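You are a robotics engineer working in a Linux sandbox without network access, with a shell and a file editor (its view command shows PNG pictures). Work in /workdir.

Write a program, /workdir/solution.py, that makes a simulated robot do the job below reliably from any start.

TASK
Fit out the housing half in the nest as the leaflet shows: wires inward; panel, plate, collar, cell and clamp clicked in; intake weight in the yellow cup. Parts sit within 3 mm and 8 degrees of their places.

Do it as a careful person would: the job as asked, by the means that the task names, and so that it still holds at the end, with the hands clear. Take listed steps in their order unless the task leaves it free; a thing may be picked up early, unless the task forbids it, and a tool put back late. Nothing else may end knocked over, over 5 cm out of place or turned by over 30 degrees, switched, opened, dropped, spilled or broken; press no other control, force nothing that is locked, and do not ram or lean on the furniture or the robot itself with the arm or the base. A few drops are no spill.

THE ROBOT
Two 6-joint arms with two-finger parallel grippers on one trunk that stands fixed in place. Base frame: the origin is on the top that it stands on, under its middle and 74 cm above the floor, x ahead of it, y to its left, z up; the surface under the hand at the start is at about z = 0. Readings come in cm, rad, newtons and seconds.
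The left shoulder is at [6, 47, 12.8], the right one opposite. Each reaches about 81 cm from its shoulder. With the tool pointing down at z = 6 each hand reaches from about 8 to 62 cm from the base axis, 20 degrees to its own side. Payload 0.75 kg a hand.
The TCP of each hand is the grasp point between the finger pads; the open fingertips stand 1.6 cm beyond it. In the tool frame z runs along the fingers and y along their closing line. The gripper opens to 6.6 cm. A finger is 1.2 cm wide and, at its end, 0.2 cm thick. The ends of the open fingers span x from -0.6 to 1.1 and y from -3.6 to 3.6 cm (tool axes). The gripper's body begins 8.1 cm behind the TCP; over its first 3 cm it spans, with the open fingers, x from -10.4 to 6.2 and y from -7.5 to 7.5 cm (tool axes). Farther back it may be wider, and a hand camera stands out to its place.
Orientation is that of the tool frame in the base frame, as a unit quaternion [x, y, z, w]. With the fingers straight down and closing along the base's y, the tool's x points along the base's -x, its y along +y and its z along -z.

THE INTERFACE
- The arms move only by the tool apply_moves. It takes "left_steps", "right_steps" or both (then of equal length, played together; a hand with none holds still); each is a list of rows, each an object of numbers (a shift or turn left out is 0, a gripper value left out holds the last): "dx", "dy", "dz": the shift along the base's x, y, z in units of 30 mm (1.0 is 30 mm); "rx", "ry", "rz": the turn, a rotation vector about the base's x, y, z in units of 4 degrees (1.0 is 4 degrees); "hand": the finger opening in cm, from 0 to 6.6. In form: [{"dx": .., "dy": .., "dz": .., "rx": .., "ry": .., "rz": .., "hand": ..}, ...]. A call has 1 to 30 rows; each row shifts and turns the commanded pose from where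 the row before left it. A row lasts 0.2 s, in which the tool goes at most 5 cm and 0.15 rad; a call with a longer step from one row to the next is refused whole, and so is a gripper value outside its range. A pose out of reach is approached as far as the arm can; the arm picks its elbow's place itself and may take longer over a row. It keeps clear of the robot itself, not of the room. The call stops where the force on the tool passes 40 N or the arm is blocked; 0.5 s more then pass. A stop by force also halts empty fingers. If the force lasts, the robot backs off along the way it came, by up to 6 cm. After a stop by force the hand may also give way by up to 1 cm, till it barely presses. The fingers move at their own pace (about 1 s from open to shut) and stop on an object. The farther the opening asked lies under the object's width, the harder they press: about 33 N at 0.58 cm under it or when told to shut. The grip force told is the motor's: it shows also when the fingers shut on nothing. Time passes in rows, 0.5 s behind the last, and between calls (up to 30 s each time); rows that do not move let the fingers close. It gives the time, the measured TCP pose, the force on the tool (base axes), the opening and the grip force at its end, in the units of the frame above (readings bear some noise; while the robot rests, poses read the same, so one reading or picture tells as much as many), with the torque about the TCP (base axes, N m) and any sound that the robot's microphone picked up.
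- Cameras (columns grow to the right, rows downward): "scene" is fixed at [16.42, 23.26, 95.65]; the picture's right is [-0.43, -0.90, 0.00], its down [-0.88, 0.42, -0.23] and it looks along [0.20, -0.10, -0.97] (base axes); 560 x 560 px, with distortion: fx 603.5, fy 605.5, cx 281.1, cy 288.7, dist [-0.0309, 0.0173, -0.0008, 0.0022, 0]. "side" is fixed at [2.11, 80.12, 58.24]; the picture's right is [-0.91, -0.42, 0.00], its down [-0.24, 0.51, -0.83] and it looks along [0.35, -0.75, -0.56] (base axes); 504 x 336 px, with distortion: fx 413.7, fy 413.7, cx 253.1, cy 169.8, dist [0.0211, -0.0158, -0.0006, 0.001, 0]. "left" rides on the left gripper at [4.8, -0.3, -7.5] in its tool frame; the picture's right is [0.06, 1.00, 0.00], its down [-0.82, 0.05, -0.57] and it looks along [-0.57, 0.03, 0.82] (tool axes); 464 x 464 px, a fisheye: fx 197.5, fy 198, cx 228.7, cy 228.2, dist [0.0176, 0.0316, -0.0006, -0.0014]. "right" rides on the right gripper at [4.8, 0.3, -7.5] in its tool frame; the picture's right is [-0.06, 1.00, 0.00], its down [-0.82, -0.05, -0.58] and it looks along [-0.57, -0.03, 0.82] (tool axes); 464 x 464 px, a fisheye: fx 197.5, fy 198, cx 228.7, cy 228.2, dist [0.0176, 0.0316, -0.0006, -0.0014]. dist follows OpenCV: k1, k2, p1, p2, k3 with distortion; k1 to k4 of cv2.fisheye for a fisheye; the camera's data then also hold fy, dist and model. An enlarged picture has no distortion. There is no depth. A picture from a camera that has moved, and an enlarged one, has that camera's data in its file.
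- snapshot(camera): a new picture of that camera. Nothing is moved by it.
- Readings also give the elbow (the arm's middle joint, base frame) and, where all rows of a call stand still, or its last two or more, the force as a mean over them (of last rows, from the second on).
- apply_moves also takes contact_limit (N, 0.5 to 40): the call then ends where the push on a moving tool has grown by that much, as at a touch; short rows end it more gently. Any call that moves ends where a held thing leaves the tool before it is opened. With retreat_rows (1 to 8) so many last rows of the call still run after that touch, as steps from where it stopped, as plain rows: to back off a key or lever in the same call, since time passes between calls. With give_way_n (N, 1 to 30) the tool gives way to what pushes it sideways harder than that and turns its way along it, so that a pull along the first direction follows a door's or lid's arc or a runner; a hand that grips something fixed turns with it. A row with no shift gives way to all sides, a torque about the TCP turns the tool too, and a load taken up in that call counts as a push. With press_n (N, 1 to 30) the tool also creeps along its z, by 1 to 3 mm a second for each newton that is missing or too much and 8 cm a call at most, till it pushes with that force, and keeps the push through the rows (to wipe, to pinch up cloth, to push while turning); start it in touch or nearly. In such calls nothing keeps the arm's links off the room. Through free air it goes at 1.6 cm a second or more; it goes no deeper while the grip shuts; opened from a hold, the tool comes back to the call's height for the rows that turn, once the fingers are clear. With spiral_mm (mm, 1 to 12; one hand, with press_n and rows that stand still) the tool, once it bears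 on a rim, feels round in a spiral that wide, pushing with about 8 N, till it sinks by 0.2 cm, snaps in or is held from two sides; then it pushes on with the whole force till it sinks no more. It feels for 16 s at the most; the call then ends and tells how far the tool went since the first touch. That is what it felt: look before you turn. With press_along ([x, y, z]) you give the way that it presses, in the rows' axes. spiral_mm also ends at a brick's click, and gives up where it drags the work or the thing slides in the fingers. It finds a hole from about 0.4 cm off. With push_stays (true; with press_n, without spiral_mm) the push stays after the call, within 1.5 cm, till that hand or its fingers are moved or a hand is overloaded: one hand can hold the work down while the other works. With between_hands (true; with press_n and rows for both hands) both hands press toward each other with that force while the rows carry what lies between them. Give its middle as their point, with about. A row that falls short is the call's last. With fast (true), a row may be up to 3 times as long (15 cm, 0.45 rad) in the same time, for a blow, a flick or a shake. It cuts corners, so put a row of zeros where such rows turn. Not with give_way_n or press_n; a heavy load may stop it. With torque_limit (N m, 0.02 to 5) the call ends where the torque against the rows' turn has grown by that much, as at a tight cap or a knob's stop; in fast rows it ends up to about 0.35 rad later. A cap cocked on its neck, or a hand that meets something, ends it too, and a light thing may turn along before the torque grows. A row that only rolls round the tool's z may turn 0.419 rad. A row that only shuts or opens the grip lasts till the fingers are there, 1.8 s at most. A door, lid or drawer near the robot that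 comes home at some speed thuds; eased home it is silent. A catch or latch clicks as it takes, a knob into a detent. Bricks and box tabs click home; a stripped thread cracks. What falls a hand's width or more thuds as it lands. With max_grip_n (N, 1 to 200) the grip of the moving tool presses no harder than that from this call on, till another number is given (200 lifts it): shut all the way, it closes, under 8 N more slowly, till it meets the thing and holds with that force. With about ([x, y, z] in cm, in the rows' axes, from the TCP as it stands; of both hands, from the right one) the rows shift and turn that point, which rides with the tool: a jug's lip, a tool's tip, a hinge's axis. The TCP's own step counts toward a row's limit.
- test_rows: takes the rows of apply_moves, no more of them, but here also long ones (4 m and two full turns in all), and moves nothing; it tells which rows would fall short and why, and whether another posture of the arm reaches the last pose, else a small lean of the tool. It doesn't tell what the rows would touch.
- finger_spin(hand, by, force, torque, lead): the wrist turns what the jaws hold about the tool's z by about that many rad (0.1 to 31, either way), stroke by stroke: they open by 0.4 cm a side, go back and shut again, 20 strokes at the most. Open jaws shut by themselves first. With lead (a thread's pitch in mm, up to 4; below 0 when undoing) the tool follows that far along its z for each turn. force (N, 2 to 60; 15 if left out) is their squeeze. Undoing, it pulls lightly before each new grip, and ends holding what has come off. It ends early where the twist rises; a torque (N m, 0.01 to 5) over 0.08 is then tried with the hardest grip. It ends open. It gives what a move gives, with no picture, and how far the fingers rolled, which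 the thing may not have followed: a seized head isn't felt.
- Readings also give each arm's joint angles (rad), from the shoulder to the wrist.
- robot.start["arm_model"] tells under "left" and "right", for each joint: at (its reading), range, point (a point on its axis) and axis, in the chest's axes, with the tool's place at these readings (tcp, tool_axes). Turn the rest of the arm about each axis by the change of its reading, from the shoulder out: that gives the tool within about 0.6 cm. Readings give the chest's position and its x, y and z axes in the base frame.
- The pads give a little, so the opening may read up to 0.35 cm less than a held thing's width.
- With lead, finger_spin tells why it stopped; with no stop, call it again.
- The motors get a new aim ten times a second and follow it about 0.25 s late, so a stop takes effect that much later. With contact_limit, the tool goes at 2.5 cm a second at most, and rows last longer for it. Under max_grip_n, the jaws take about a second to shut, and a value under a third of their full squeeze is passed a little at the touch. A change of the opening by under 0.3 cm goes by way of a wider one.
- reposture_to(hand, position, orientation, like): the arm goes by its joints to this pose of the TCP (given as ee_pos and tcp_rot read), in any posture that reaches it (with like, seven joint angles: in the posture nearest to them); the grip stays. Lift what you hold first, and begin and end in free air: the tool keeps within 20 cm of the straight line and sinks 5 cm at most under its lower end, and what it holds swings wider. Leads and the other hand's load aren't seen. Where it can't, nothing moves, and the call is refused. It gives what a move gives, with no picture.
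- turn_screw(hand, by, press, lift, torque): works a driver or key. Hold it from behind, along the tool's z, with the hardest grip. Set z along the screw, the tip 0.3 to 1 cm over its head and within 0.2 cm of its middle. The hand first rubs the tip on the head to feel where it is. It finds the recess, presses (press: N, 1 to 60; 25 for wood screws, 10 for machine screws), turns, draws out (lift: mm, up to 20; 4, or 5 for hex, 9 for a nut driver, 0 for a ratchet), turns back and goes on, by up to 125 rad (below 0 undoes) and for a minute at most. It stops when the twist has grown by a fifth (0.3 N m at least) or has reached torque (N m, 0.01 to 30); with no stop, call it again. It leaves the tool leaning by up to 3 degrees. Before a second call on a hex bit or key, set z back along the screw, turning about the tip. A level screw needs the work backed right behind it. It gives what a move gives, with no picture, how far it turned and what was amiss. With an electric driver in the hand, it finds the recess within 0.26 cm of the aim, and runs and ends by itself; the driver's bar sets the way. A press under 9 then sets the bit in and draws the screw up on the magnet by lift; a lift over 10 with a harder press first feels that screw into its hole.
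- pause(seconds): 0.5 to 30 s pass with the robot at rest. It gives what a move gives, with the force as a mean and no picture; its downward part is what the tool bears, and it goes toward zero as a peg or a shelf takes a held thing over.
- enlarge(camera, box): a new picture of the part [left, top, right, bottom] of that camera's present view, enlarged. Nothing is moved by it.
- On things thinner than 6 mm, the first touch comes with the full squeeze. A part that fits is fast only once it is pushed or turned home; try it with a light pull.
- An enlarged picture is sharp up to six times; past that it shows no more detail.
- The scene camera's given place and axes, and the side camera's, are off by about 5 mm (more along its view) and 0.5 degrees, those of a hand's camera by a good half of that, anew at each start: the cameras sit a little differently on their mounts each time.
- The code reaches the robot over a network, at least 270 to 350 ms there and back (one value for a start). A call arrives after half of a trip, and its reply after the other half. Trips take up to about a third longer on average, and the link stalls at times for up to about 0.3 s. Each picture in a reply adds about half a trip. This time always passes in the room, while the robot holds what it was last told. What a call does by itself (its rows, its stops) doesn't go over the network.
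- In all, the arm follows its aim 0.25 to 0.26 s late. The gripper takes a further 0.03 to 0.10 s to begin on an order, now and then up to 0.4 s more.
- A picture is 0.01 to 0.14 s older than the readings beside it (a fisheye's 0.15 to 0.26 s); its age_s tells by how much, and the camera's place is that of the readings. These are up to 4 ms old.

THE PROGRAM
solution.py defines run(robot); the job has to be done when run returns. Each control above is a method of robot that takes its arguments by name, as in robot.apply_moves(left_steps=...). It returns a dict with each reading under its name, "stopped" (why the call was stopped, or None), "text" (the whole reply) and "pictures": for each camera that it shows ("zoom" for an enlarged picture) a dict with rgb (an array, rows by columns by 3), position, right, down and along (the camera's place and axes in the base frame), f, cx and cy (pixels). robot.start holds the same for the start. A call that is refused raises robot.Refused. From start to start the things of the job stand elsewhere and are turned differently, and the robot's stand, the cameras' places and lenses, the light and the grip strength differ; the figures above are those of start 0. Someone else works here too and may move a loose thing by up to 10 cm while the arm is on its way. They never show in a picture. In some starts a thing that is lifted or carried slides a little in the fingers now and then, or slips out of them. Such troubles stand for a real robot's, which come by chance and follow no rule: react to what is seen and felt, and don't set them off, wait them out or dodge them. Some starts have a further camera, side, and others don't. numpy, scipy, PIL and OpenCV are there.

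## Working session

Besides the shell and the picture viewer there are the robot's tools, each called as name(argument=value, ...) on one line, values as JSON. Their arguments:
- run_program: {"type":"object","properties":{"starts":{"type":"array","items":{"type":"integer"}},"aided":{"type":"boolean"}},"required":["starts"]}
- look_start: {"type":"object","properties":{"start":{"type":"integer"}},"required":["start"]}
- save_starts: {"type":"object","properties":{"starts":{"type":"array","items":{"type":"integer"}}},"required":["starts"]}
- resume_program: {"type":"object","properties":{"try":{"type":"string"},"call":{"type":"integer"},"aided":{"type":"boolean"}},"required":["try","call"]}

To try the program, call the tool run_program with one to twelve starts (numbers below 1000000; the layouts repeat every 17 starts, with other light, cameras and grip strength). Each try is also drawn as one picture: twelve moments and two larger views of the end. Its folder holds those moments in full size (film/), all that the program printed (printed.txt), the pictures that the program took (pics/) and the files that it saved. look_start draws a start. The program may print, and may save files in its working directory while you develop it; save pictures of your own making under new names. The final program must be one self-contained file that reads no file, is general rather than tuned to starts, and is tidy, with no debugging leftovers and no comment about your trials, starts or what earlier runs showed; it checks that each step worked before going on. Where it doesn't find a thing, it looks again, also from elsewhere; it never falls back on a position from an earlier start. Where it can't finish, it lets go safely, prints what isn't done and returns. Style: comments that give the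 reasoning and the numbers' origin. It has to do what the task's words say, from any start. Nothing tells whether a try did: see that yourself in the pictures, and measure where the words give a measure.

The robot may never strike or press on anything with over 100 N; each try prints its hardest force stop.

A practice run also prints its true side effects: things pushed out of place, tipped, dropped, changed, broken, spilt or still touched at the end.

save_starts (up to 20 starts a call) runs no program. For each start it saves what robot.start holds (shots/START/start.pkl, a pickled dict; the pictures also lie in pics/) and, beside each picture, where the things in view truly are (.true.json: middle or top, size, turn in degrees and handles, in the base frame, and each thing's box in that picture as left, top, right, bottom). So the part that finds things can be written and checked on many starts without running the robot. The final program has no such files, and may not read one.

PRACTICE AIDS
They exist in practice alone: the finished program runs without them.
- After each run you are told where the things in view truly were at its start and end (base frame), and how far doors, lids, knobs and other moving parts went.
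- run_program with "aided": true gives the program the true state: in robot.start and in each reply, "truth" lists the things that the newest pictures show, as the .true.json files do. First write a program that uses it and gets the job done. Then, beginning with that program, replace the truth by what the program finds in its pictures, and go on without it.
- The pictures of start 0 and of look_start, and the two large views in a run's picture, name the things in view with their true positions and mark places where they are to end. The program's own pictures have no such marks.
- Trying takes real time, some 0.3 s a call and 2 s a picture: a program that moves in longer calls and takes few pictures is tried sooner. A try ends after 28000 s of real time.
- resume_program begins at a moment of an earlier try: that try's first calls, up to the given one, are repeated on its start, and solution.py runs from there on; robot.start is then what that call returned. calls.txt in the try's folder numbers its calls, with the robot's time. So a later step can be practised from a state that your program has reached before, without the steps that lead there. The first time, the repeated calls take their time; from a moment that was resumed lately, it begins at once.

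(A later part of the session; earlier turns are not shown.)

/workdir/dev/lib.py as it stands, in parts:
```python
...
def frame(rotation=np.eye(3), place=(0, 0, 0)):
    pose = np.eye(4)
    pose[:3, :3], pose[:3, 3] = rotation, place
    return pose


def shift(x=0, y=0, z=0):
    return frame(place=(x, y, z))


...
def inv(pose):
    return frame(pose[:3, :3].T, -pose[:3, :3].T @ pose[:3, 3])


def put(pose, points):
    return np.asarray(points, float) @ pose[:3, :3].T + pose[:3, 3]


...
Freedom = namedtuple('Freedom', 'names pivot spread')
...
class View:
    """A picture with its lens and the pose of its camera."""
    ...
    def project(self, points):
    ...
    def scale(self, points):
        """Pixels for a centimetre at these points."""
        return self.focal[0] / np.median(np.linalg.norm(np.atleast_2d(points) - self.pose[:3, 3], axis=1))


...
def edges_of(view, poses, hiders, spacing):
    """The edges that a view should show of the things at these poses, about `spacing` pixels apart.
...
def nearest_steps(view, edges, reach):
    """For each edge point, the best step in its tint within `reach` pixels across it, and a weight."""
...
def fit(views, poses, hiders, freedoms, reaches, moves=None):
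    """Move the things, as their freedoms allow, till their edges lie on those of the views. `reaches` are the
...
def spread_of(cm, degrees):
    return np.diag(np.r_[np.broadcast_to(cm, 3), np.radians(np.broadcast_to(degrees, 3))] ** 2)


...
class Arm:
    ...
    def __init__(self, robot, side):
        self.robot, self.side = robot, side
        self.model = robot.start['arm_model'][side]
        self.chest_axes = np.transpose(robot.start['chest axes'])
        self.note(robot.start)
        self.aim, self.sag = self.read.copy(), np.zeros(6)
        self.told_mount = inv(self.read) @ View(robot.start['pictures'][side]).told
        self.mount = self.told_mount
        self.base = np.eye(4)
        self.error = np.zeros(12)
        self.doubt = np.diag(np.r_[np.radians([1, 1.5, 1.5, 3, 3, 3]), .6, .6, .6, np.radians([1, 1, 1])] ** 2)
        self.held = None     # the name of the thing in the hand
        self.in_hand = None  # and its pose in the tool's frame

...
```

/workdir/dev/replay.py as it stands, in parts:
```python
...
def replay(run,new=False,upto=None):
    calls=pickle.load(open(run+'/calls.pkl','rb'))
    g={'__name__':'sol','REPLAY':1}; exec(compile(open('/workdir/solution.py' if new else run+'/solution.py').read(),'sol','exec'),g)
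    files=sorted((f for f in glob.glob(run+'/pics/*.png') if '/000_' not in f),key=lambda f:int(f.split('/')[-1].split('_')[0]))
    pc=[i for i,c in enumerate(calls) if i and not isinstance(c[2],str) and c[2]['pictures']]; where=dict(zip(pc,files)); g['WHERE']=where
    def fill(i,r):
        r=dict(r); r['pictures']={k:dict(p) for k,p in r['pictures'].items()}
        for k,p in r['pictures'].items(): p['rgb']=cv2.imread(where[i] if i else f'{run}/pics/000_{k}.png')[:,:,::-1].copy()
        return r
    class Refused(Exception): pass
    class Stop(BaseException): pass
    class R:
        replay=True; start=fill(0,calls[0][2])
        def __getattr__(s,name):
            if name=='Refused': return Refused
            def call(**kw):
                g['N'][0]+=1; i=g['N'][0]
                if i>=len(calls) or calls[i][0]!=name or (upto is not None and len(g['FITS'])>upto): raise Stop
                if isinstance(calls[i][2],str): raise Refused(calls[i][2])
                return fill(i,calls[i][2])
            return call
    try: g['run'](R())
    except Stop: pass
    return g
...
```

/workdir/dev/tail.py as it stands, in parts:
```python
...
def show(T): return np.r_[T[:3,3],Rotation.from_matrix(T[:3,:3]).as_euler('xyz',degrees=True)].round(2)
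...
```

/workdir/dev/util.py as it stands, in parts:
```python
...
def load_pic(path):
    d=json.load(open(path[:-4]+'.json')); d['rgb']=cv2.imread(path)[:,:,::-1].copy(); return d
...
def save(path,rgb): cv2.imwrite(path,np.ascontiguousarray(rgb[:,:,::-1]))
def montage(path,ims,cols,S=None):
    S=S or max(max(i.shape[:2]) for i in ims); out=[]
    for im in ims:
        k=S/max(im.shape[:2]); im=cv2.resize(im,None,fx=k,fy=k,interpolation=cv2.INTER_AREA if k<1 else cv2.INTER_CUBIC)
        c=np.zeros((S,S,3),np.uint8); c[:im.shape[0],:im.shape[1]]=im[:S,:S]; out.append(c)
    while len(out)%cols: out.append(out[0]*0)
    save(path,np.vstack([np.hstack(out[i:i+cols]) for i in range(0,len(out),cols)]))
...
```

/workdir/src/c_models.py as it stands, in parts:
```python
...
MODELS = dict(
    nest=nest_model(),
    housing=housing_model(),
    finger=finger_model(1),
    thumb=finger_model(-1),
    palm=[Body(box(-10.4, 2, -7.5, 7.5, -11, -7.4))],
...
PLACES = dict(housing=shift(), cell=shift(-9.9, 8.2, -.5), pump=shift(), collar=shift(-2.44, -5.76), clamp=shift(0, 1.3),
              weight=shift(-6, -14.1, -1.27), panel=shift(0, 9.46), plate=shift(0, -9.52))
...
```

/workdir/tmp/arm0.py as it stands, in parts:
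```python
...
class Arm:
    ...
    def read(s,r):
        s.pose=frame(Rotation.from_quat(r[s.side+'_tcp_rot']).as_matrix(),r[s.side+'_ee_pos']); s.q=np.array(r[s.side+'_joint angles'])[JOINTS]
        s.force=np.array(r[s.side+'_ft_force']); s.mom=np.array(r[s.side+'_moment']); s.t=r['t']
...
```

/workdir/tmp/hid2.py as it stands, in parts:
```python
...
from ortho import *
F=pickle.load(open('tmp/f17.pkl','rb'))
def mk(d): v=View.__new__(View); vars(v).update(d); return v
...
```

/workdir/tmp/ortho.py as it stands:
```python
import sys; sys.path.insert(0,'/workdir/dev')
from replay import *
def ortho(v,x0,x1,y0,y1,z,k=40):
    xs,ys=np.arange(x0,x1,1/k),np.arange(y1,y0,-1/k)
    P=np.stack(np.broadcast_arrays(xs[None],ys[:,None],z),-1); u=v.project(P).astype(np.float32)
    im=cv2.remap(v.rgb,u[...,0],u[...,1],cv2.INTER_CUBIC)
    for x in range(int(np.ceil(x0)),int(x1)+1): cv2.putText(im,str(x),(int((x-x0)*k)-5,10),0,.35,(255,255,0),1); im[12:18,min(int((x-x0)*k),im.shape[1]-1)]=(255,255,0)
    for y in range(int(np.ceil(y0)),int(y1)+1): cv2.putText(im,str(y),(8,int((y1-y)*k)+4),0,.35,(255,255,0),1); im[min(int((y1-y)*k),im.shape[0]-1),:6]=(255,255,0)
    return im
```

run_program(starts=[0], aided=true)

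```text
start 0: the program ran to its end; ended at 628 s after 201 calls; force stops 0; side effects: none; picture: runs/018_start0/film.png
truly, at the start (base frame, cm): bare housing half middle [39.3, 32.5, 0.8], turned -82.0 degrees; leaded pump middle [46.7, 9.7, 3.0], turned -90.0 degrees; piped intake weight middle [40.7, -3.6, 1.7], turned 90.0 degrees; leaded switch panel middle [46.7, 19.4, 3.0], turned -90.0 degrees; leaded lamp plate middle [46.7, 0.5, 3.0], turned -90.0 degrees; leaded battery cell middle [41.7, 13.8, 2.5], turned -180.0 degrees; piped bottle collar middle [44.3, 4.2, 3.0], turned -90.0 degrees; pump clamp middle [19.4, 30.8, 1.3], turned -78.0 degrees; crank case middle [35.5, -13.5, 3.6], turned -90.0 degrees; diaphragm holder middle [27.0, -16.5, 0.7], turned -90.0 degrees; short intake tube middle [41.2, 1.4, 2.0]; large motor middle [44.0, -13.5, 3.2], turned -90.0 degrees; red cell wire middle [43.4, 12.2, 1.7]; black cell wire middle [43.6, 11.7, 1.7]; wobble plate middle [37.0, -21.5, 0.9], turned -90.0 degrees; short feed tube middle [46.9, 5.0, 3.3]
truly, at the end (base frame, cm): bare housing half middle [29.5, 10.1, 2.0], turned -90.0 degrees; leaded pump middle [35.5, 9.8, 3.0], turned -90.0 degrees; piped intake weight middle [29.3, -3.6, 1.7], turned 89.0 degrees; leaded switch panel middle [35.4, 20.1, 3.4], turned -90.0 degrees; leaded lamp plate middle [46.8, 0.5, 3.0], turned -87.0 degrees; leaded battery cell middle [25.5, 18.2, 2.6], turned -88.0 degrees; piped bottle collar middle [33.0, 4.3, 3.0], turned -89.0 degrees; pump clamp middle [35.4, 11.4, 3.4], turned -89.0 degrees; red cell wire middle [33.7, 17.2, 2.9]; black cell wire middle [34.1, 16.8, 2.9]; black motor wire middle [37.1, 16.4, 3.8]; red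 motor wire middle [38.4, 16.1, 4.0]; black lamp wire middle [44.6, 11.8, 2.8]; red lamp wire middle [45.1, 11.8, 2.3]; short feed tube middle [35.7, 5.1, 3.3]; diaphragm holder middle [27.0, -16.5, 0.7], turned -90.0 degrees
tion.py", line 1006, in main
    try: j.seat_pump(); j.seat_clamp(); j.seat_end('panel'); j.seat_end('plate')
                                        ~~~~~~~~~~^^^^^^^^^
  File "solution.py", line 940, in seat_end
    self.click(arm, .4)
    ~~~~~~~~~~^^^^^^^^^
  File "solution.py", line 915, in click
    raise Trouble(f'the {name} did not click in')
<run_path>.Trouble: the panel did not click in
```

```bash
cd /workdir; ./L 158 | grep -v "^ *[0-9]* fit .* v1 housing" | head -22; ./R . 48.1 50.1 52.1 54.1 c199 c200 >/dev/null 2>&1 && echo drawn
```

```text
163 fit 45 v2 panel 0.94/160 [11.26 9.33 -0.03 0.12 0 -0.16] | housing 0.50/56 [-0.13 -0.02 0 0.02 0.06 -1.15] | nest 0.48/69 [-0.04 0.11 0.06 -0.03 -0.08 0.23]
167 settle 4 [0.1 0.05 0.01]
169 fit 47 v2 panel 0.99/171 [11.24 9.28 -0.03 0.15 0 -0.14] | housing 0.52/56 [-0.09 -0.09 0 0.02 0.02 -1.26] | nest 0.48/61 [-0.01 0.03 0.03 0 0.01 0.05]
171 settle 2 [0 0.06 0]
173 fingers left 0 -> 0.48 33.0 tip [11.7 9.31 1.24 -0.06 25.13 179.95]
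176 fit 49 v2 housing 0.33/2 [-0.09 -0.08 0 -0.01 0 -1.43] | panel 0.98/82 [11.15 9.1 3.43 0.9 -0.04 -0.16] | nest 0.41/50 [-0.01 0.17 0.1 -0.04 -0.05 0.09]
180 fit 51 v2 housing 0.65/131 [-0.19 -0.3 0 0.02 0.02 -1.27] | panel 0.88/73 [0.13 9.18 2.45 0.52 0.25 -1.64] | nest 0.59/203 [-0.04 0.11 -0.03 -0.35 -0.09 0.11]
184 settle 4 [0.09 -0.03 0.14]
186 fit 53 v2 housing 0.74/164 [-0.36 -0.36 -0.01 0.01 0 -1.26] | panel 0.95/78 [-0.09 8.74 1.11 0.17 0.3 -1.03] | nest 0.27/94 [0.08 -0.12 0.06 -0.31 0.02 0]
187 settle 1 [0 -0.07 -0.01]
189 press 8 False off [-0.03 0.13 -0.08] F [4.4 -3.9 4.8]
190 press 14 False off [-0.04 0.25 -0.18] F [3.1 -1.1 8.1]
191 press 20 False off [-0.04 0.31 -0.22] F [6.2 -2.8 15.1]
192 TEXT None left hand out of reach, approached as far as the arm can: row 1 (row 1: the arm can't take that pose from this posture; short by 0.0 cm and 0.07 rad)
192 fingers left 1.31 -> 1.27 0.0 tip [0.2 9.44 1.05 1.33 23.7 -178.81]
194 TEXT None left hand out of reach, approached as far as the arm can: row 6 (row 6: joint 6 at its end (1 is at the shoulder); short by 3.0 cm and 0.122 rad)
195 fingers right 3.1900000000000004 -> 3.17 0.1 tip [-12.54 -42.7 26.22 2.6 -0.02 0.35]
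201 Traceback (most recent call last):
 File "solution.py", line 984, in run
 try: main(rec)
 ~~~~^^^^^
 File "solution.py", line 1006, in main
```

```bash
cd /workdir; ./L 158 | head -3;  ./R . 43 45.0 51.0 53.0 53.1 c200 >/dev/null 2>&1 && echo drawn
```

```text
160 fit 43 v1 housing 0.60/176 [-0.16 0.01 0 0.05 0 -1.17] | nest 0.80/195 [0.3 -0.19 0 0.48 0.14 0.09]
162 fit 44 v1 housing 0.50/55 [-0.15 0.04 0 0.04 0.06 -0.99] | nest 0.59/63 [-0.08 -0.04 -0.1 0.1 0.16 -0.11]
163 fit 45 v2 panel 0.94/160 [11.26 9.33 -0.03 0.12 0 -0.16] | housing 0.50/56 [-0.13 -0.02 0 0.02 0.06 -1.15] | nest 0.48/69 [-0.04 0.11 0.06 -0.03 -0.08 0.23]
drawn
```

View /workdir/tmp/m.png

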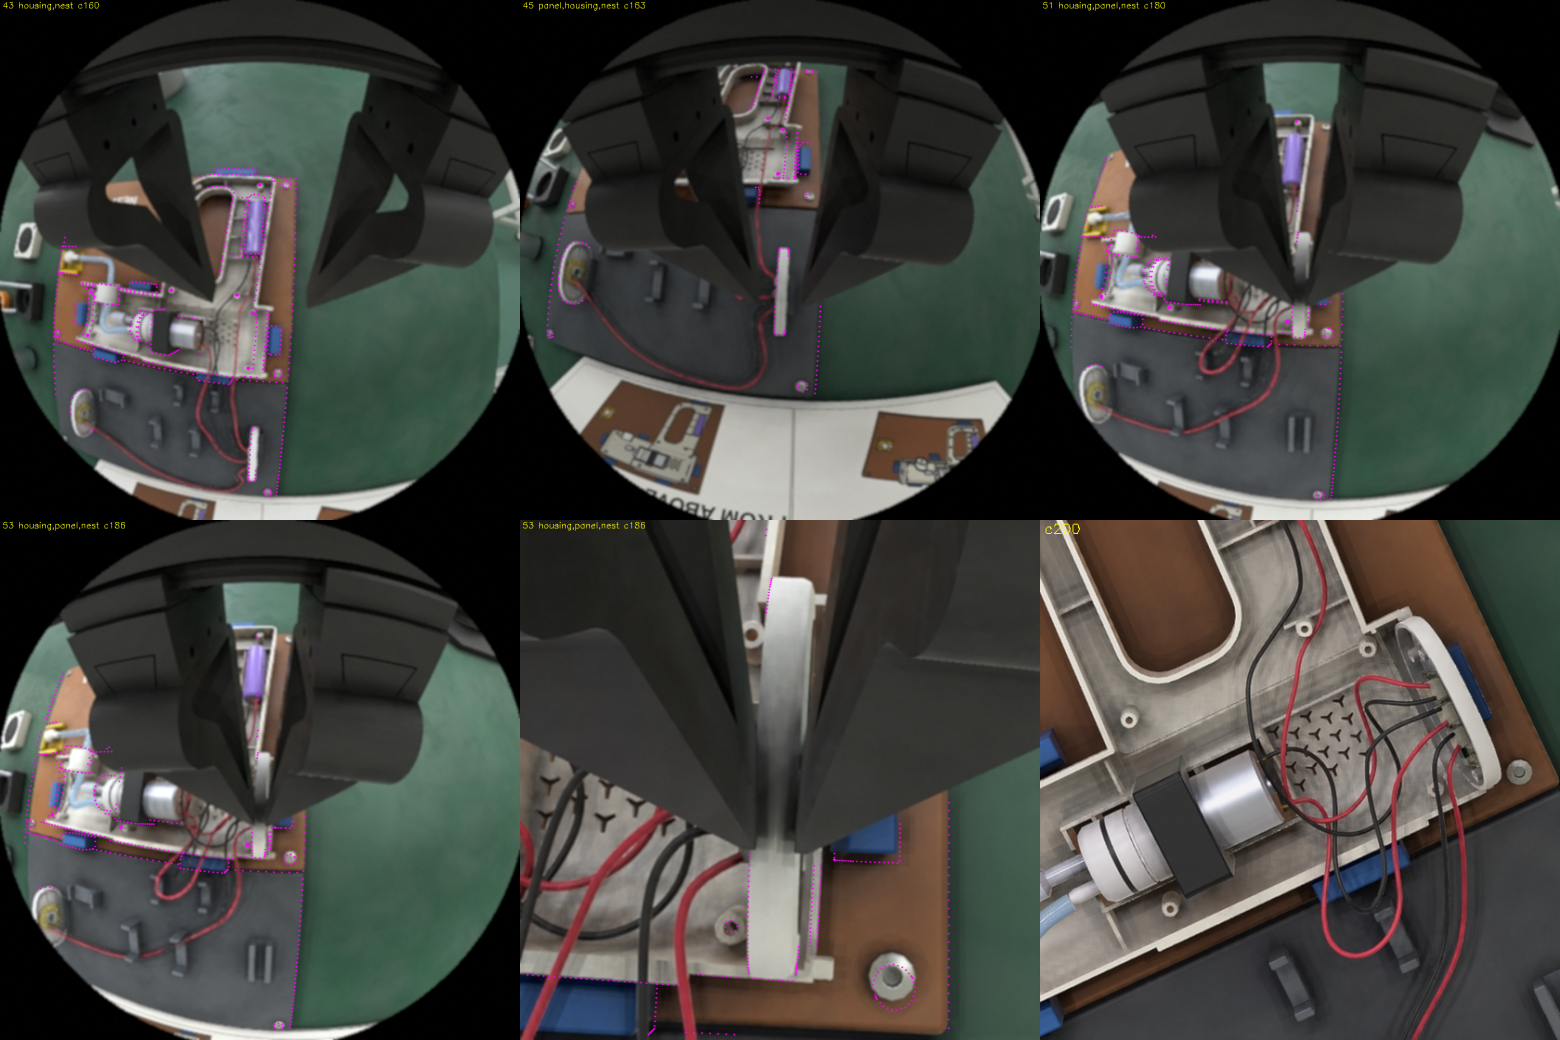

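```bash
cd /workdir; cat > tmp/t4.py <<'E'
import sys; sys.path.insert(0,'/workdir/tmp')
from ortho import *
F=pickle.load(open('tmp/f17.pkl','rb'))
def mk(d): v=View.__new__(View); vars(v).update(d); return v
ims=[]
n,nm,vs,t,h=F[39]; v=mk(vs[0]); v.pose=inv(t['nest'])@v.pose
ims.append(ortho(v,-2,20,3,14,-2,24))
n,nm,vs,t,h=F[32]; v=mk(vs[0]); v.pose=inv(t['nest'])@v.pose
ims.append(ortho(v,-2,20,-19,-8,-2,24))
top=np.hstack(ims); 
g=replay(glob.glob('runs/016*')[0]); W=g['WHERE']; P=g['FITS'][33][3]; H=inv(P['nest'])@P['housing']
sp=inv(g['FITS'][0][3]['nest'])@g['FITS'][0][2][0].told
ims=[]
for c,(y0,y1) in ((131,(-11.5,-7)),(132,(7,11.5))):
    v=View(load_pic(W[c])); v.pose=sp
    m=fit([v],dict(nest=np.eye(4),housing=H,pump=H,collar=H@PLACES['collar']),[],[Freedom(['housing','pump','collar'],H,spread_of([.3,.3,.02],[.2,.2,1])),Freedom(['nest','housing','pump','collar'],np.eye(4),spread_of(.3,.2))],(.3,.2,.1,.06))
    print(m.shares,show(inv(m.poses['nest'])@m.poses['housing']))
    v.pose=inv(m.poses['housing'])@sp; ims.append(ortho(v,-4.4,4.4,y0,y1,0,60))
bot=np.hstack(ims); w=min(top.shape[1],bot.shape[1])
im=np.vstack([top[:,:w],bot[:,:w]]); save('tmp/m.png',cv2.resize(im,None,fx=1.45,fy=1.45,interpolation=cv2.INTER_CUBIC))
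print(np.array(pickle.load(open('shots/0/start.pkl','rb'))['arm_model']['left']['range']))
c=pickle.load(open(glob.glob('runs/018*')[0]+'/calls.pkl','rb'))
for i in (173,188,191,192): print(c[i][2]['left_joint angles'])
E
python3 tmp/t4.py
```

```text
{'nest': 0.9563953488372093, 'housing': 0.9926289926289926, 'pump': 0.9649122807017544, 'collar': 0.8426966292134831} [-0.16 -0.07  0.01  0.    0.11 -1.36]
{'nest': 0.9568965517241379, 'housing': 0.9914651493598862, 'pump': 0.9911504424778761, 'collar': 0.8717948717948718} [-0.16 -0.05  0.   -0.03  0.13 -1.35]
[[-3.05  3.05]
 [-1.82  1.22]
 [ 0.    0.  ]
 [ 0.03  3.11]
 [-3.05  3.05]
 [-1.83  2.2 ]
 [-3.05  3.05]]
[0.728, 0.351, 0.0, 1.737, -0.421, 0.735, -2.169]
[0.923, 0.089, 0.0, 2.093, -0.494, 0.681, -1.918]
[0.915, 0.106, 0.0, 2.087, -0.473, 0.684, -1.906]
[0.915, 0.105, 0.0, 2.089, -0.476, 0.682, -1.906]
```

View /workdir/tmp/m.png

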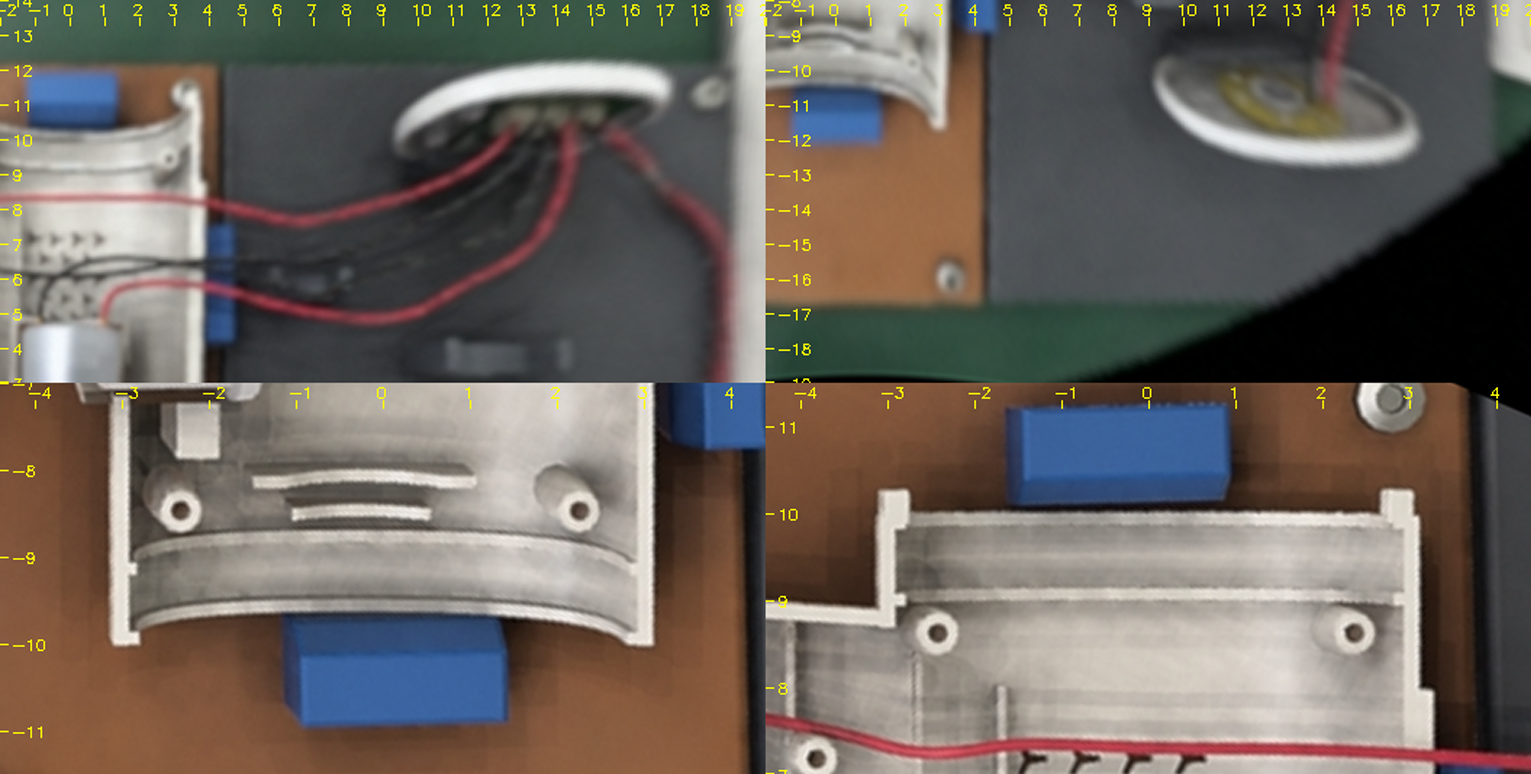

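```bash
cd /workdir; cat > tmp/t5.py <<'E'
import sys; sys.path.insert(0,'/workdir/tmp')
from ortho import *
if not os.path.exists('tmp/f18.pkl'):
    g=replay(glob.glob('runs/018*')[0]); F=g['FITS']; pickle.dump([(n,nm,[dict(vars(v),channels={}) for v in vs],t,[p for _,p in h]) for n,nm,vs,t,h in F],open('tmp/f18.pkl','wb'))
F=pickle.load(open('tmp/f18.pkl','rb'))
def mk(d): v=View.__new__(View); vars(v).update(d); return v
ims=[]
for i in (43,45,47,51,53):
    n,nm,vs,t,h=F[i]; vs=[mk(v) for v in vs]
    hid=[(MODELS[k],p) for k,p in zip(('finger','thumb','palm'),h)]
    tool=h[2]
    for use in ([0],[1],[0,1])[:1 if len(vs)==1 else 3]:
      for names in (['nest'],['nest','housing','panel']):
        P={k:t[k] for k in names}
        fr=[Freedom(names,frame(np.eye(3),tool[:3,3]),spread_of(.5,2))]+[Freedom([k],P[k],spread_of([.2,.2,.03],[.3,.3,1])) for k in names[1:]]
        m=fit([vs[u] for u in use],P,hid+[(MODELS[k],t[k]) for k in t if k not in names],fr,(.7,.5,.35,.25,.15,.1,.07))
        b=inv(m.poses['nest']); print(i,use,{k:(round(x,2),m.counts[k]) for k,x in m.shares.items()},np.r_[m.moves[0,:3],np.degrees(m.moves[0,3:])],*[show(b@m.poses[k])[[0,1,2,5]] for k in names[1:]])
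E
python3 tmp/t5.py 2>&1 | tail -28 | sed 's/  */ /g'
```

```text
sol.Trouble: the panel did not click in

43 [0] {'nest': (0.8, 195)} [-0.01 0.02 -0.01 -0.05 -0.02 0.03]
43 [0] {'nest': (0.8, 195), 'housing': (0.59, 173), 'panel': (1.0, 21)} [ 0. 0.01 0. -0.01 0.02 0.03] [-0.15 -0.02 0. -1.23] [11.21 9.4 -0.03 0.22]
45 [0] {'nest': (0.63, 66)} [-0.04 -0.06 -0.07 -0.16 -0.2 -0.19]
45 [0] {'nest': (0.63, 65), 'housing': (0.49, 55), 'panel': (0.97, 30)} [-0.01 -0.07 -0.05 -0.1 -0.09 -0.2 ] [-0.1 0.01 0. -0.89] [11.26 9.41 -0.03 -0.15]
45 [1] {'nest': (0.37, 15)} [-0. 0.02 0. 0.04 0.02 -0.17]
45 [1] {'nest': (0.39, 16), 'housing': (0.0, 0), 'panel': (0.99, 140)} [-0.02 -0.02 -0.13 0.44 0.17 -0.08] [-0.13 -0.02 0. -1.15] [11.25 9.31 -0.03 -0.11]
45 [0, 1] {'nest': (0.51, 76)} [-0.06 0.04 -0.06 -0.23 -0.26 0.06]
45 [0, 1] {'nest': (0.48, 70), 'housing': (0.48, 54), 'panel': (0.98, 168)} [-0.03 0.05 -0.09 -0.25 -0.09 0.07] [-0.12 -0.03 0. -1.04] [11.25 9.3 -0.04 -0.26]
47 [0] {'nest': (0.6, 56)} [-0.04 -0.09 -0.05 -0.1 -0.39 -0.17]
47 [0] {'nest': (0.59, 55), 'housing': (0.54, 58), 'panel': (0.94, 31)} [-0.01 -0.11 -0.02 -0. -0.19 -0.19] [-0.1 -0.09 0. -1.29] [11.25 9.39 -0.03 -0.11]
47 [1] {'nest': (0.34, 13)} [ 0. 0.01 0. 0.03 0.03 -0.2 ]
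47 [1] {'nest': (0.42, 16), 'housing': (0.0, 0), 'panel': (1.0, 140)} [-0.01 -0.05 -0.09 0.6 0.17 -0.11] [-0.09 -0.09 0. -1.26] [11.24 9.29 -0.03 -0.06]
47 [0, 1] {'nest': (0.45, 58)} [-0.07 0.03 -0.05 -0.24 -0.51 0.13]
47 [0, 1] {'nest': (0.44, 56), 'housing': (0.53, 57), 'panel': (0.99, 174)} [-0.01 0.02 -0.05 -0.13 -0.09 0.07] [-0.11 -0.1 0. -1.23] [11.22 9.27 -0.04 -0.23]
51 [0] {'nest': (0.64, 129)} [ 0.04 0.03 0.09 0.11 -0.03 -0.15]
51 [0] {'nest': (0.63, 127), 'housing': (0.54, 74), 'panel': (0.85, 17)} [ 0.04 0.04 0.07 0.07 -0.07 -0.15] [-0.2 -0.25 -0.01 -1.31] [ 0.12 9.2 2.45 -1.89]
51 [1] {'nest': (0.41, 61)} [ 0.04 0.02 -0.02 0.02 0.27 -0.05]
51 [1] {'nest': (0.41, 61), 'housing': (0.92, 59), 'panel': (0.94, 62)} [ 0.04 0. 0. 0.15 0.34 -0.05] [-0.23 -0.32 -0. -1.47] [ 0.11 9.18 2.45 -1.62]
51 [0, 1] {'nest': (0.55, 191)} [-0.01 0.05 -0.03 -0.14 -0.09 -0.01]
51 [0, 1] {'nest': (0.55, 192), 'housing': (0.65, 131), 'panel': (0.87, 72)} [-0.01 0.04 -0. -0.07 -0.09 0. ] [-0.19 -0.33 -0. -1.29] [ 0.14 9.15 2.45 -1.63]
53 [0] {'nest': (0.34, 73)} [-0.02 0.21 0.26 0.18 0.25 0.02]
53 [0] {'nest': (0.38, 80), 'housing': (0.56, 76), 'panel': (0.81, 17)} [ 0.04 0.05 0.14 0.11 0.57 -0.03] [-0.36 -0.34 -0.01 -1.31] [-0.09 8.74 1.11 -1.3 ]
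53 [1] {'nest': (0.28, 42)} [-0.11 0.13 0.22 0.16 -0.15 -0. ]
53 [1] {'nest': (0.28, 42), 'housing': (0.97, 88), 'panel': (0.98, 64)} [-0.12 0.04 0.14 -0.12 -0.3 -0.08] [-0.32 -0.38 -0.01 -1.53] [-0. 8.72 1.11 -1.03]
53 [0, 1] {'nest': (0.25, 86)} [-0.09 0.31 0.48 0.63 0.09 0.13]
53 [0, 1] {'nest': (0.2, 70), 'housing': (0.71, 159), 'panel': (0.95, 80)} [ 0.04 0.02 0.01 -0.24 0.26 -0.1 ] [-0.37 -0.36 -0.01 -1.2 ] [-0.11 8.73 1.11 -0.94]
```

```bash
cd /workdir; cat > tmp/t6.py <<'E'
import sys; sys.path.insert(0,'/workdir/tmp')
from ortho import *
F=pickle.load(open('tmp/f18.pkl','rb'))
def mk(d): v=View.__new__(View); vars(v).update(d); return v
n,nm,vs,t,h=F[53]; vs=[mk(v) for v in vs]
hid=[(MODELS[k],p) for k,p in zip(('finger','thumb','palm'),h)]; tool=h[2]
t43=F[43][3]; P={k:t['nest']@inv(t43['nest'])@t43[k] for k in t43 if k!='panel'}
rng=np.random.default_rng(0); R=[]
for k in range(14):
    st=rng.normal(size=6)*[.3,.3,.6,.02,.02,.01]*(k>0)
    m=fit(vs,P,hid+[(MODELS['panel'],t['panel'])],[Freedom(list(P),frame(np.eye(3),tool[:3,3]),spread_of(.8,3))],(.7,.5,.35,.25,.15,.1,.07),[st])
    R.append((sum(m.counts.values()),m))
R.sort(key=lambda r:-r[0])
for c,m in R[:5]: print(c,{k:round(x,2) for k,x in m.shares.items()},np.r_[m.moves[0,:3],np.degrees(m.moves[0,3:])])
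m=R[0][1]; ims=[]
for v,S in zip(vs,(4,2)):
    im=cv2.resize(v.rgb,None,fx=S,fy=S,interpolation=cv2.INTER_CUBIC); e=edges_of(v,m.poses,hid+[(MODELS['panel'],t['panel'])],4)
    for u in (v.project(e.points)+.5)*S-.5: cv2.circle(im,(int(round(u[0]*16)),int(round(u[1]*16))),24,(255,0,255),-1,cv2.LINE_AA,4)
    im=im[::-1,::-1]; ims.append(im[650:1856,0:1206].copy() if S==4 else im.copy())
montage('tmp/m.png',ims,2,780)
E
python3 tmp/t6.py 2>&1 | tail -28 | sed 's/  */ /g'
```

```text
170 {'nest': 0.19, 'plate': 0.0, 'housing': 0.38, 'cell': 0.0, 'collar': 0.47, 'pump': 0.5, 'clamp': 0.48} [ 0.04 0.33 0.01 -0.95 0.13 -0.3 ]
170 {'nest': 0.2, 'plate': 0.0, 'housing': 0.38, 'cell': 0.0, 'collar': 0.4, 'pump': 0.5, 'clamp': 0.48} [ 0.05 0.34 0.04 -0.84 0.27 -0.27]
170 {'nest': 0.2, 'plate': 0.0, 'housing': 0.38, 'cell': 0.0, 'collar': 0.4, 'pump': 0.5, 'clamp': 0.48} [ 0.04 0.34 0.06 -0.75 0.23 -0.25]
170 {'nest': 0.19, 'plate': 0.0, 'housing': 0.38, 'cell': 0.0, 'collar': 0.47, 'pump': 0.5, 'clamp': 0.48} [ 0.04 0.33 0.01 -0.94 0.12 -0.3 ]
170 {'nest': 0.19, 'plate': 0.0, 'housing': 0.39, 'cell': 0.0, 'collar': 0.43, 'pump': 0.5, 'clamp': 0.43} [ 0.06 0.39 0.04 -1.02 0.38 -0.31]
```

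View /workdir/tmp/m.png

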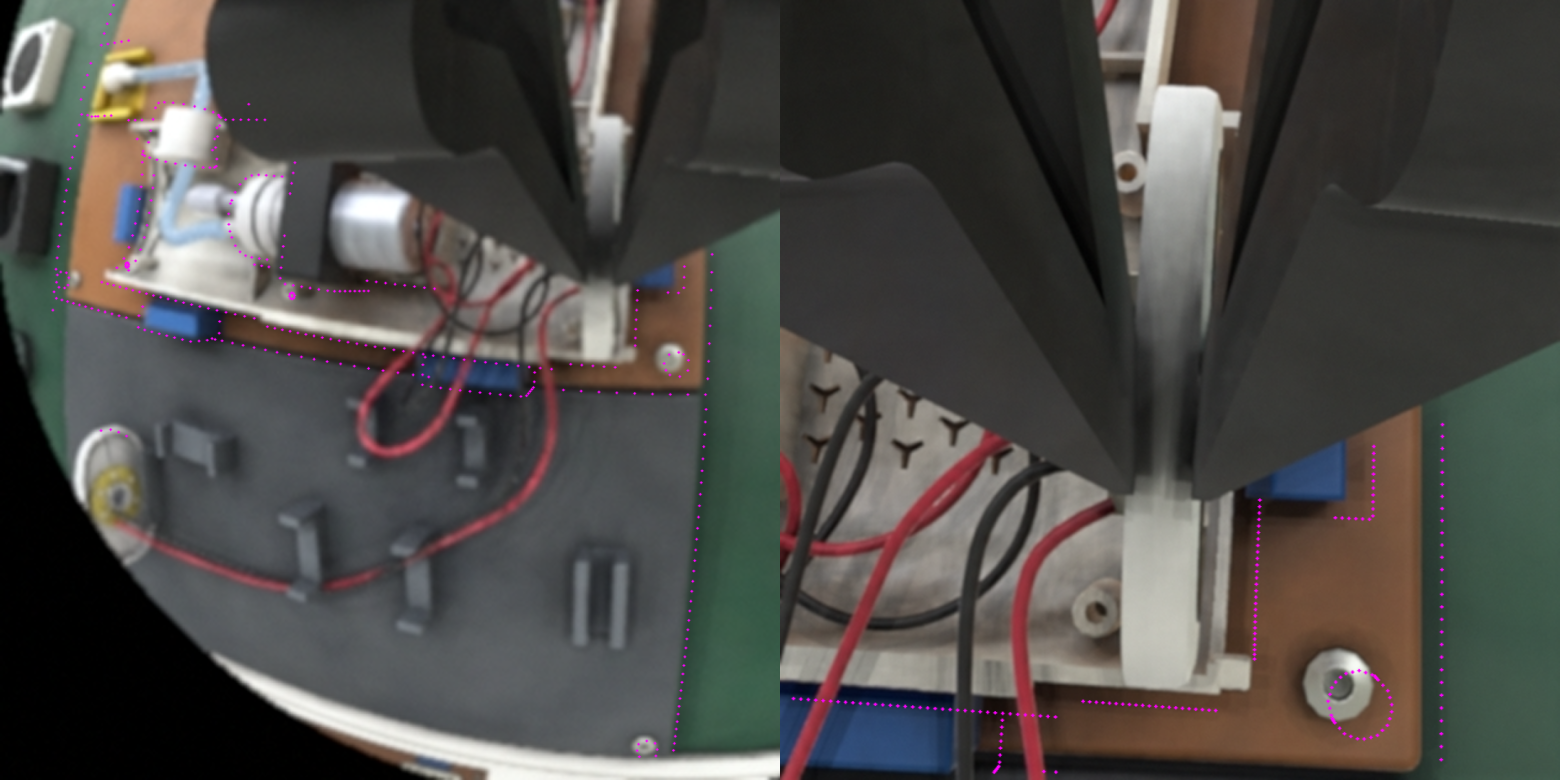

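```bash
cd /workdir; cat > tmp/t7.py <<'E'
exec(open('tmp/t6.py').read().split('rng=')[0])
print(show(tool),show(vs[0].pose),show(t['nest']))
for use in ([0],[1]):
  for z in (0,-.4,-.8,-1.2,-1.6):
    Q={k:shift(z=z)@p for k,p in P.items()}
    m=fit([vs[u] for u in use],Q,hid+[(MODELS['panel'],t['panel'])],[Freedom(list(P),frame(np.eye(3),tool[:3,3]),spread_of([.8,.8,.01],3))],(.7,.5,.35,.25,.15,.1,.07))
    print(use,z,{k:round(x,2) for k,x in m.shares.items()},np.r_[m.moves[0,:3],np.degrees(m.moves[0,3:])])
c=pickle.load(open(glob.glob('runs/018*')[0]+'/calls.pkl','rb'))
for i in (160,185,186): print({k:v for k,v in list(c[i][2]['pictures'].values())[0].items() if k in('f','fy','cx','cy','dist','model','age_s')})
E
python3 tmp/t7.py 2>&1 | tail -28 | sed 's/  */ /g'
```

```text
[ -0.56 8.95 3.8 178.54 -24.52 -0.49] [ 1.03 9.55 12.93 169.45 -2.71 -87.93] [ 0.07 -0.14 0.1 -0.31 0.02 -0. ]
[0] 0 {'nest': 0.28, 'plate': 0.0, 'housing': 0.62, 'cell': 0.0, 'collar': 0.4, 'pump': 0.4, 'clamp': 0.48} [ 0.03 0.25 -0. -0.82 0.02 -0.27]
[0] -0.4 {'nest': 0.28, 'plate': 0.0, 'housing': 0.67, 'cell': 1.0, 'collar': 0.47, 'pump': 0.4, 'clamp': 0.18} [ 0.11 0.45 0. -2.27 -0.01 -0.55]
[0] -0.8 {'nest': 0.33, 'plate': 0.0, 'housing': 0.55, 'cell': 0.0, 'collar': 0.5, 'pump': 0.21, 'clamp': 0.14} [ 0.11 0.22 0. -2.59 -0.69 -0.59]
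[0] -1.2 {'nest': 0.31, 'plate': 0.0, 'housing': 0.44, 'cell': 0.0, 'collar': 0.29, 'pump': 0.2, 'clamp': 0.14} [ 0.2 0.52 0. -3.53 -0.49 -0.76]
[0] -1.6 {'nest': 0.31, 'plate': 0.0, 'housing': 0.43, 'cell': 0.0, 'collar': 0.16, 'pump': 0.15, 'clamp': 0.55} [ 0.27 0.84 0. -4.64 -0.54 -0.95]
[1] 0 {'nest': 0.01, 'plate': 0.0, 'housing': 0.0, 'cell': 0.0, 'collar': 0.0, 'pump': 0.0, 'clamp': 0.0} [-0.08 0.02 -0. 0.03 0.12 0.04]
[1] -0.4 {'nest': 0.0, 'plate': 0.0, 'housing': 0.0, 'cell': 0.0, 'collar': 0.0, 'pump': 0.0, 'clamp': 0.0} [ 0.04 0.01 0. 0.02 -0.05 0. ]
[1] -0.8 {'nest': 0.0, 'plate': 0.0, 'housing': 0.0, 'cell': 0.0, 'collar': 0.0, 'pump': 0.0, 'clamp': 0.0} [-0. 0.01 0. 0.02 0. 0.01]
[1] -1.2 {'nest': 0.13, 'plate': 0.0, 'housing': 0.07, 'cell': 0.0, 'collar': 0.0, 'pump': 0.0, 'clamp': 0.0} [ 0.12 0.1 0. -0.21 -0.5 0.68]
[1] -1.6 {'nest': 0.01, 'plate': 0.0, 'housing': 0.06, 'cell': 0.0, 'collar': 0.0, 'pump': 0.0, 'clamp': 0.0} [0.07 0.26 0. 0.34 0.2 0.99]
{'f': 197.5, 'cx': 228.7, 'cy': 228.2, 'fy': 198.0, 'dist': array([ 0.02, 0.03, -0. , -0. ]), 'model': 'fisheye', 'age_s': 0.207}
{'f': 197.5, 'cx': 228.7, 'cy': 228.2, 'fy': 198.0, 'dist': array([ 0.02, 0.03, -0. , -0. ]), 'model': 'fisheye', 'age_s': 0.232}
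{'f': 731.7, 'cx': 222.2, 'cy': 307.2, 'age_s': 0.206}
```

```bash
cd /workdir; cat > tmp/t7.py <<'E'
exec(open('tmp/t6.py').read().split('rng=')[0])
H=hid+[(MODELS['panel'],t['panel'])]
for v in vs:
  e=edges_of(v,P,H,4); sc=v.scale(e.points); px=np.clip(.7*sc,2,30); hits,w=nearest_steps(v,e,px); miss=((v.project(e.points)-hits)*e.normals).sum(1); print('scale',sc,px)
  loc=put(inv(P['nest']),e.points); key=[(n,t_,int(round(np.degrees(np.arctan2(nn[1],nn[0]))/90))%4,int(p[1]>0)) for n,t_,nn,p in zip(e.names,e.tints,e.normals,loc)]
  for k in sorted(set(key)):
    i=np.array([x==k for x in key])
    if i.sum()>6: print(*k,i.sum(),'miss',np.percentile(miss[i],[20,50,80]).round(1),'w',w[i].mean().round(2),loc[i].mean(0).round(1))
E
python3 tmp/t7.py 2>&1 | tail -38 | sed 's/  */ /g'
```

```text
scale 10.546424092380525 7.382496864666367
clamp black 0 1 9 miss [-0.7 -0.5 1.7] w 0.81 [-0. 0.5 1.4]
clamp black 3 1 13 miss [-1.5 1.4 1.8] w 0.86 [1.6 1.7 0.7]
collar white 1 0 8 miss [-0.8 -0.3 0.6] w 1.0 [-3.4 -4.7 0.9]
collar white 3 0 10 miss [1.7 2.4 4.3] w 1.0 [-1.8 -6. -0.3]
housing white 0 0 24 miss [-0.4 1.1 5. ] w 0.83 [-0.4 -8.2 -1. ]
housing white 1 0 9 miss [-1.1 0.6 4.6] w 0.45 [-3.2 -4.8 -0. ]
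housing white 2 1 7 miss [-0.3 -0.1 4.2] w 1.0 [ 1.9 9.3 -1. ]
housing white 3 0 27 miss [1.5 1.6 1.7] w 1.0 [ 2.6 -4.4 -0. ]
housing white 3 1 40 miss [1.4 1.6 1.9] w 0.98 [ 2.7 4.1 -0. ]
nest black 2 1 36 miss [-4.7 -4.1 -3.1] w 0.4 [11.1 11.4 -1.8]
nest blue 3 0 10 miss [1.5 1.6 1.7] w 0.97 [ 4. -5.6 -0.7]
nest blue 3 1 17 miss [1.7 1.9 2.7] w 1.0 [ 3.7 6.2 -0.7]
nest brown 0 0 29 miss [2.5 2.6 2.8] w 1.0 [ -5.4 -15.7 -1.8]
nest brown 2 1 8 miss [-0.7 -0.6 -0.6] w 1.0 [ 2.2 11.4 -1.8]
nest brown 3 0 22 miss [1.3 1.4 1.5] w 0.93 [ 4.1 -8.2 -1.8]
nest brown 3 1 16 miss [1.3 1.6 1.8] w 0.91 [ 4.1 5.7 -1.8]
pump white 0 0 9 miss [2.6 3.3 3.9] w 1.0 [ 0. -1.4 1.4]
scale 52.029029883483744 30.0
housing white 0 1 7 miss [-7.4 -7. -6.7] w 1.0 [-3.8 8.3 0. ]
housing white 2 1 25 miss [2.7 3. 3.3] w 1.0 [ 1.9 9.3 -1. ]
housing white 3 1 54 miss [8.1 8.7 9.3] w 0.98 [3.1 7. 0. ]
nest blue 2 1 23 miss [-20.6 2.3 17.3] w 1.0 [ 2.7 8.1 -1.2]
nest blue 3 1 7 miss [7.2 7.4 8. ] w 1.0 [ 1.1 10.2 -0.5]
nest brown 2 1 28 miss [1.1 1.1 1.2] w 1.0 [ 1.9 11.4 -1.8]
nest brown 3 1 7 miss [ 9.8 10.1 10.3] w 0.86 [ 4.1 7.5 -1.8]
nest white 0 1 11 miss [-1.2 3.3 4.3] w 1.0 [ 3.3 10.2 -1.7]
nest white 1 1 7 miss [-10.2 -10.1 -8.8] w 1.0 [ 2.9 10.4 -1.8]
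nest white 2 1 13 miss [-3.8 -0.4 6.7] w 1.0 [ 3.1 10.8 -1.6]
```

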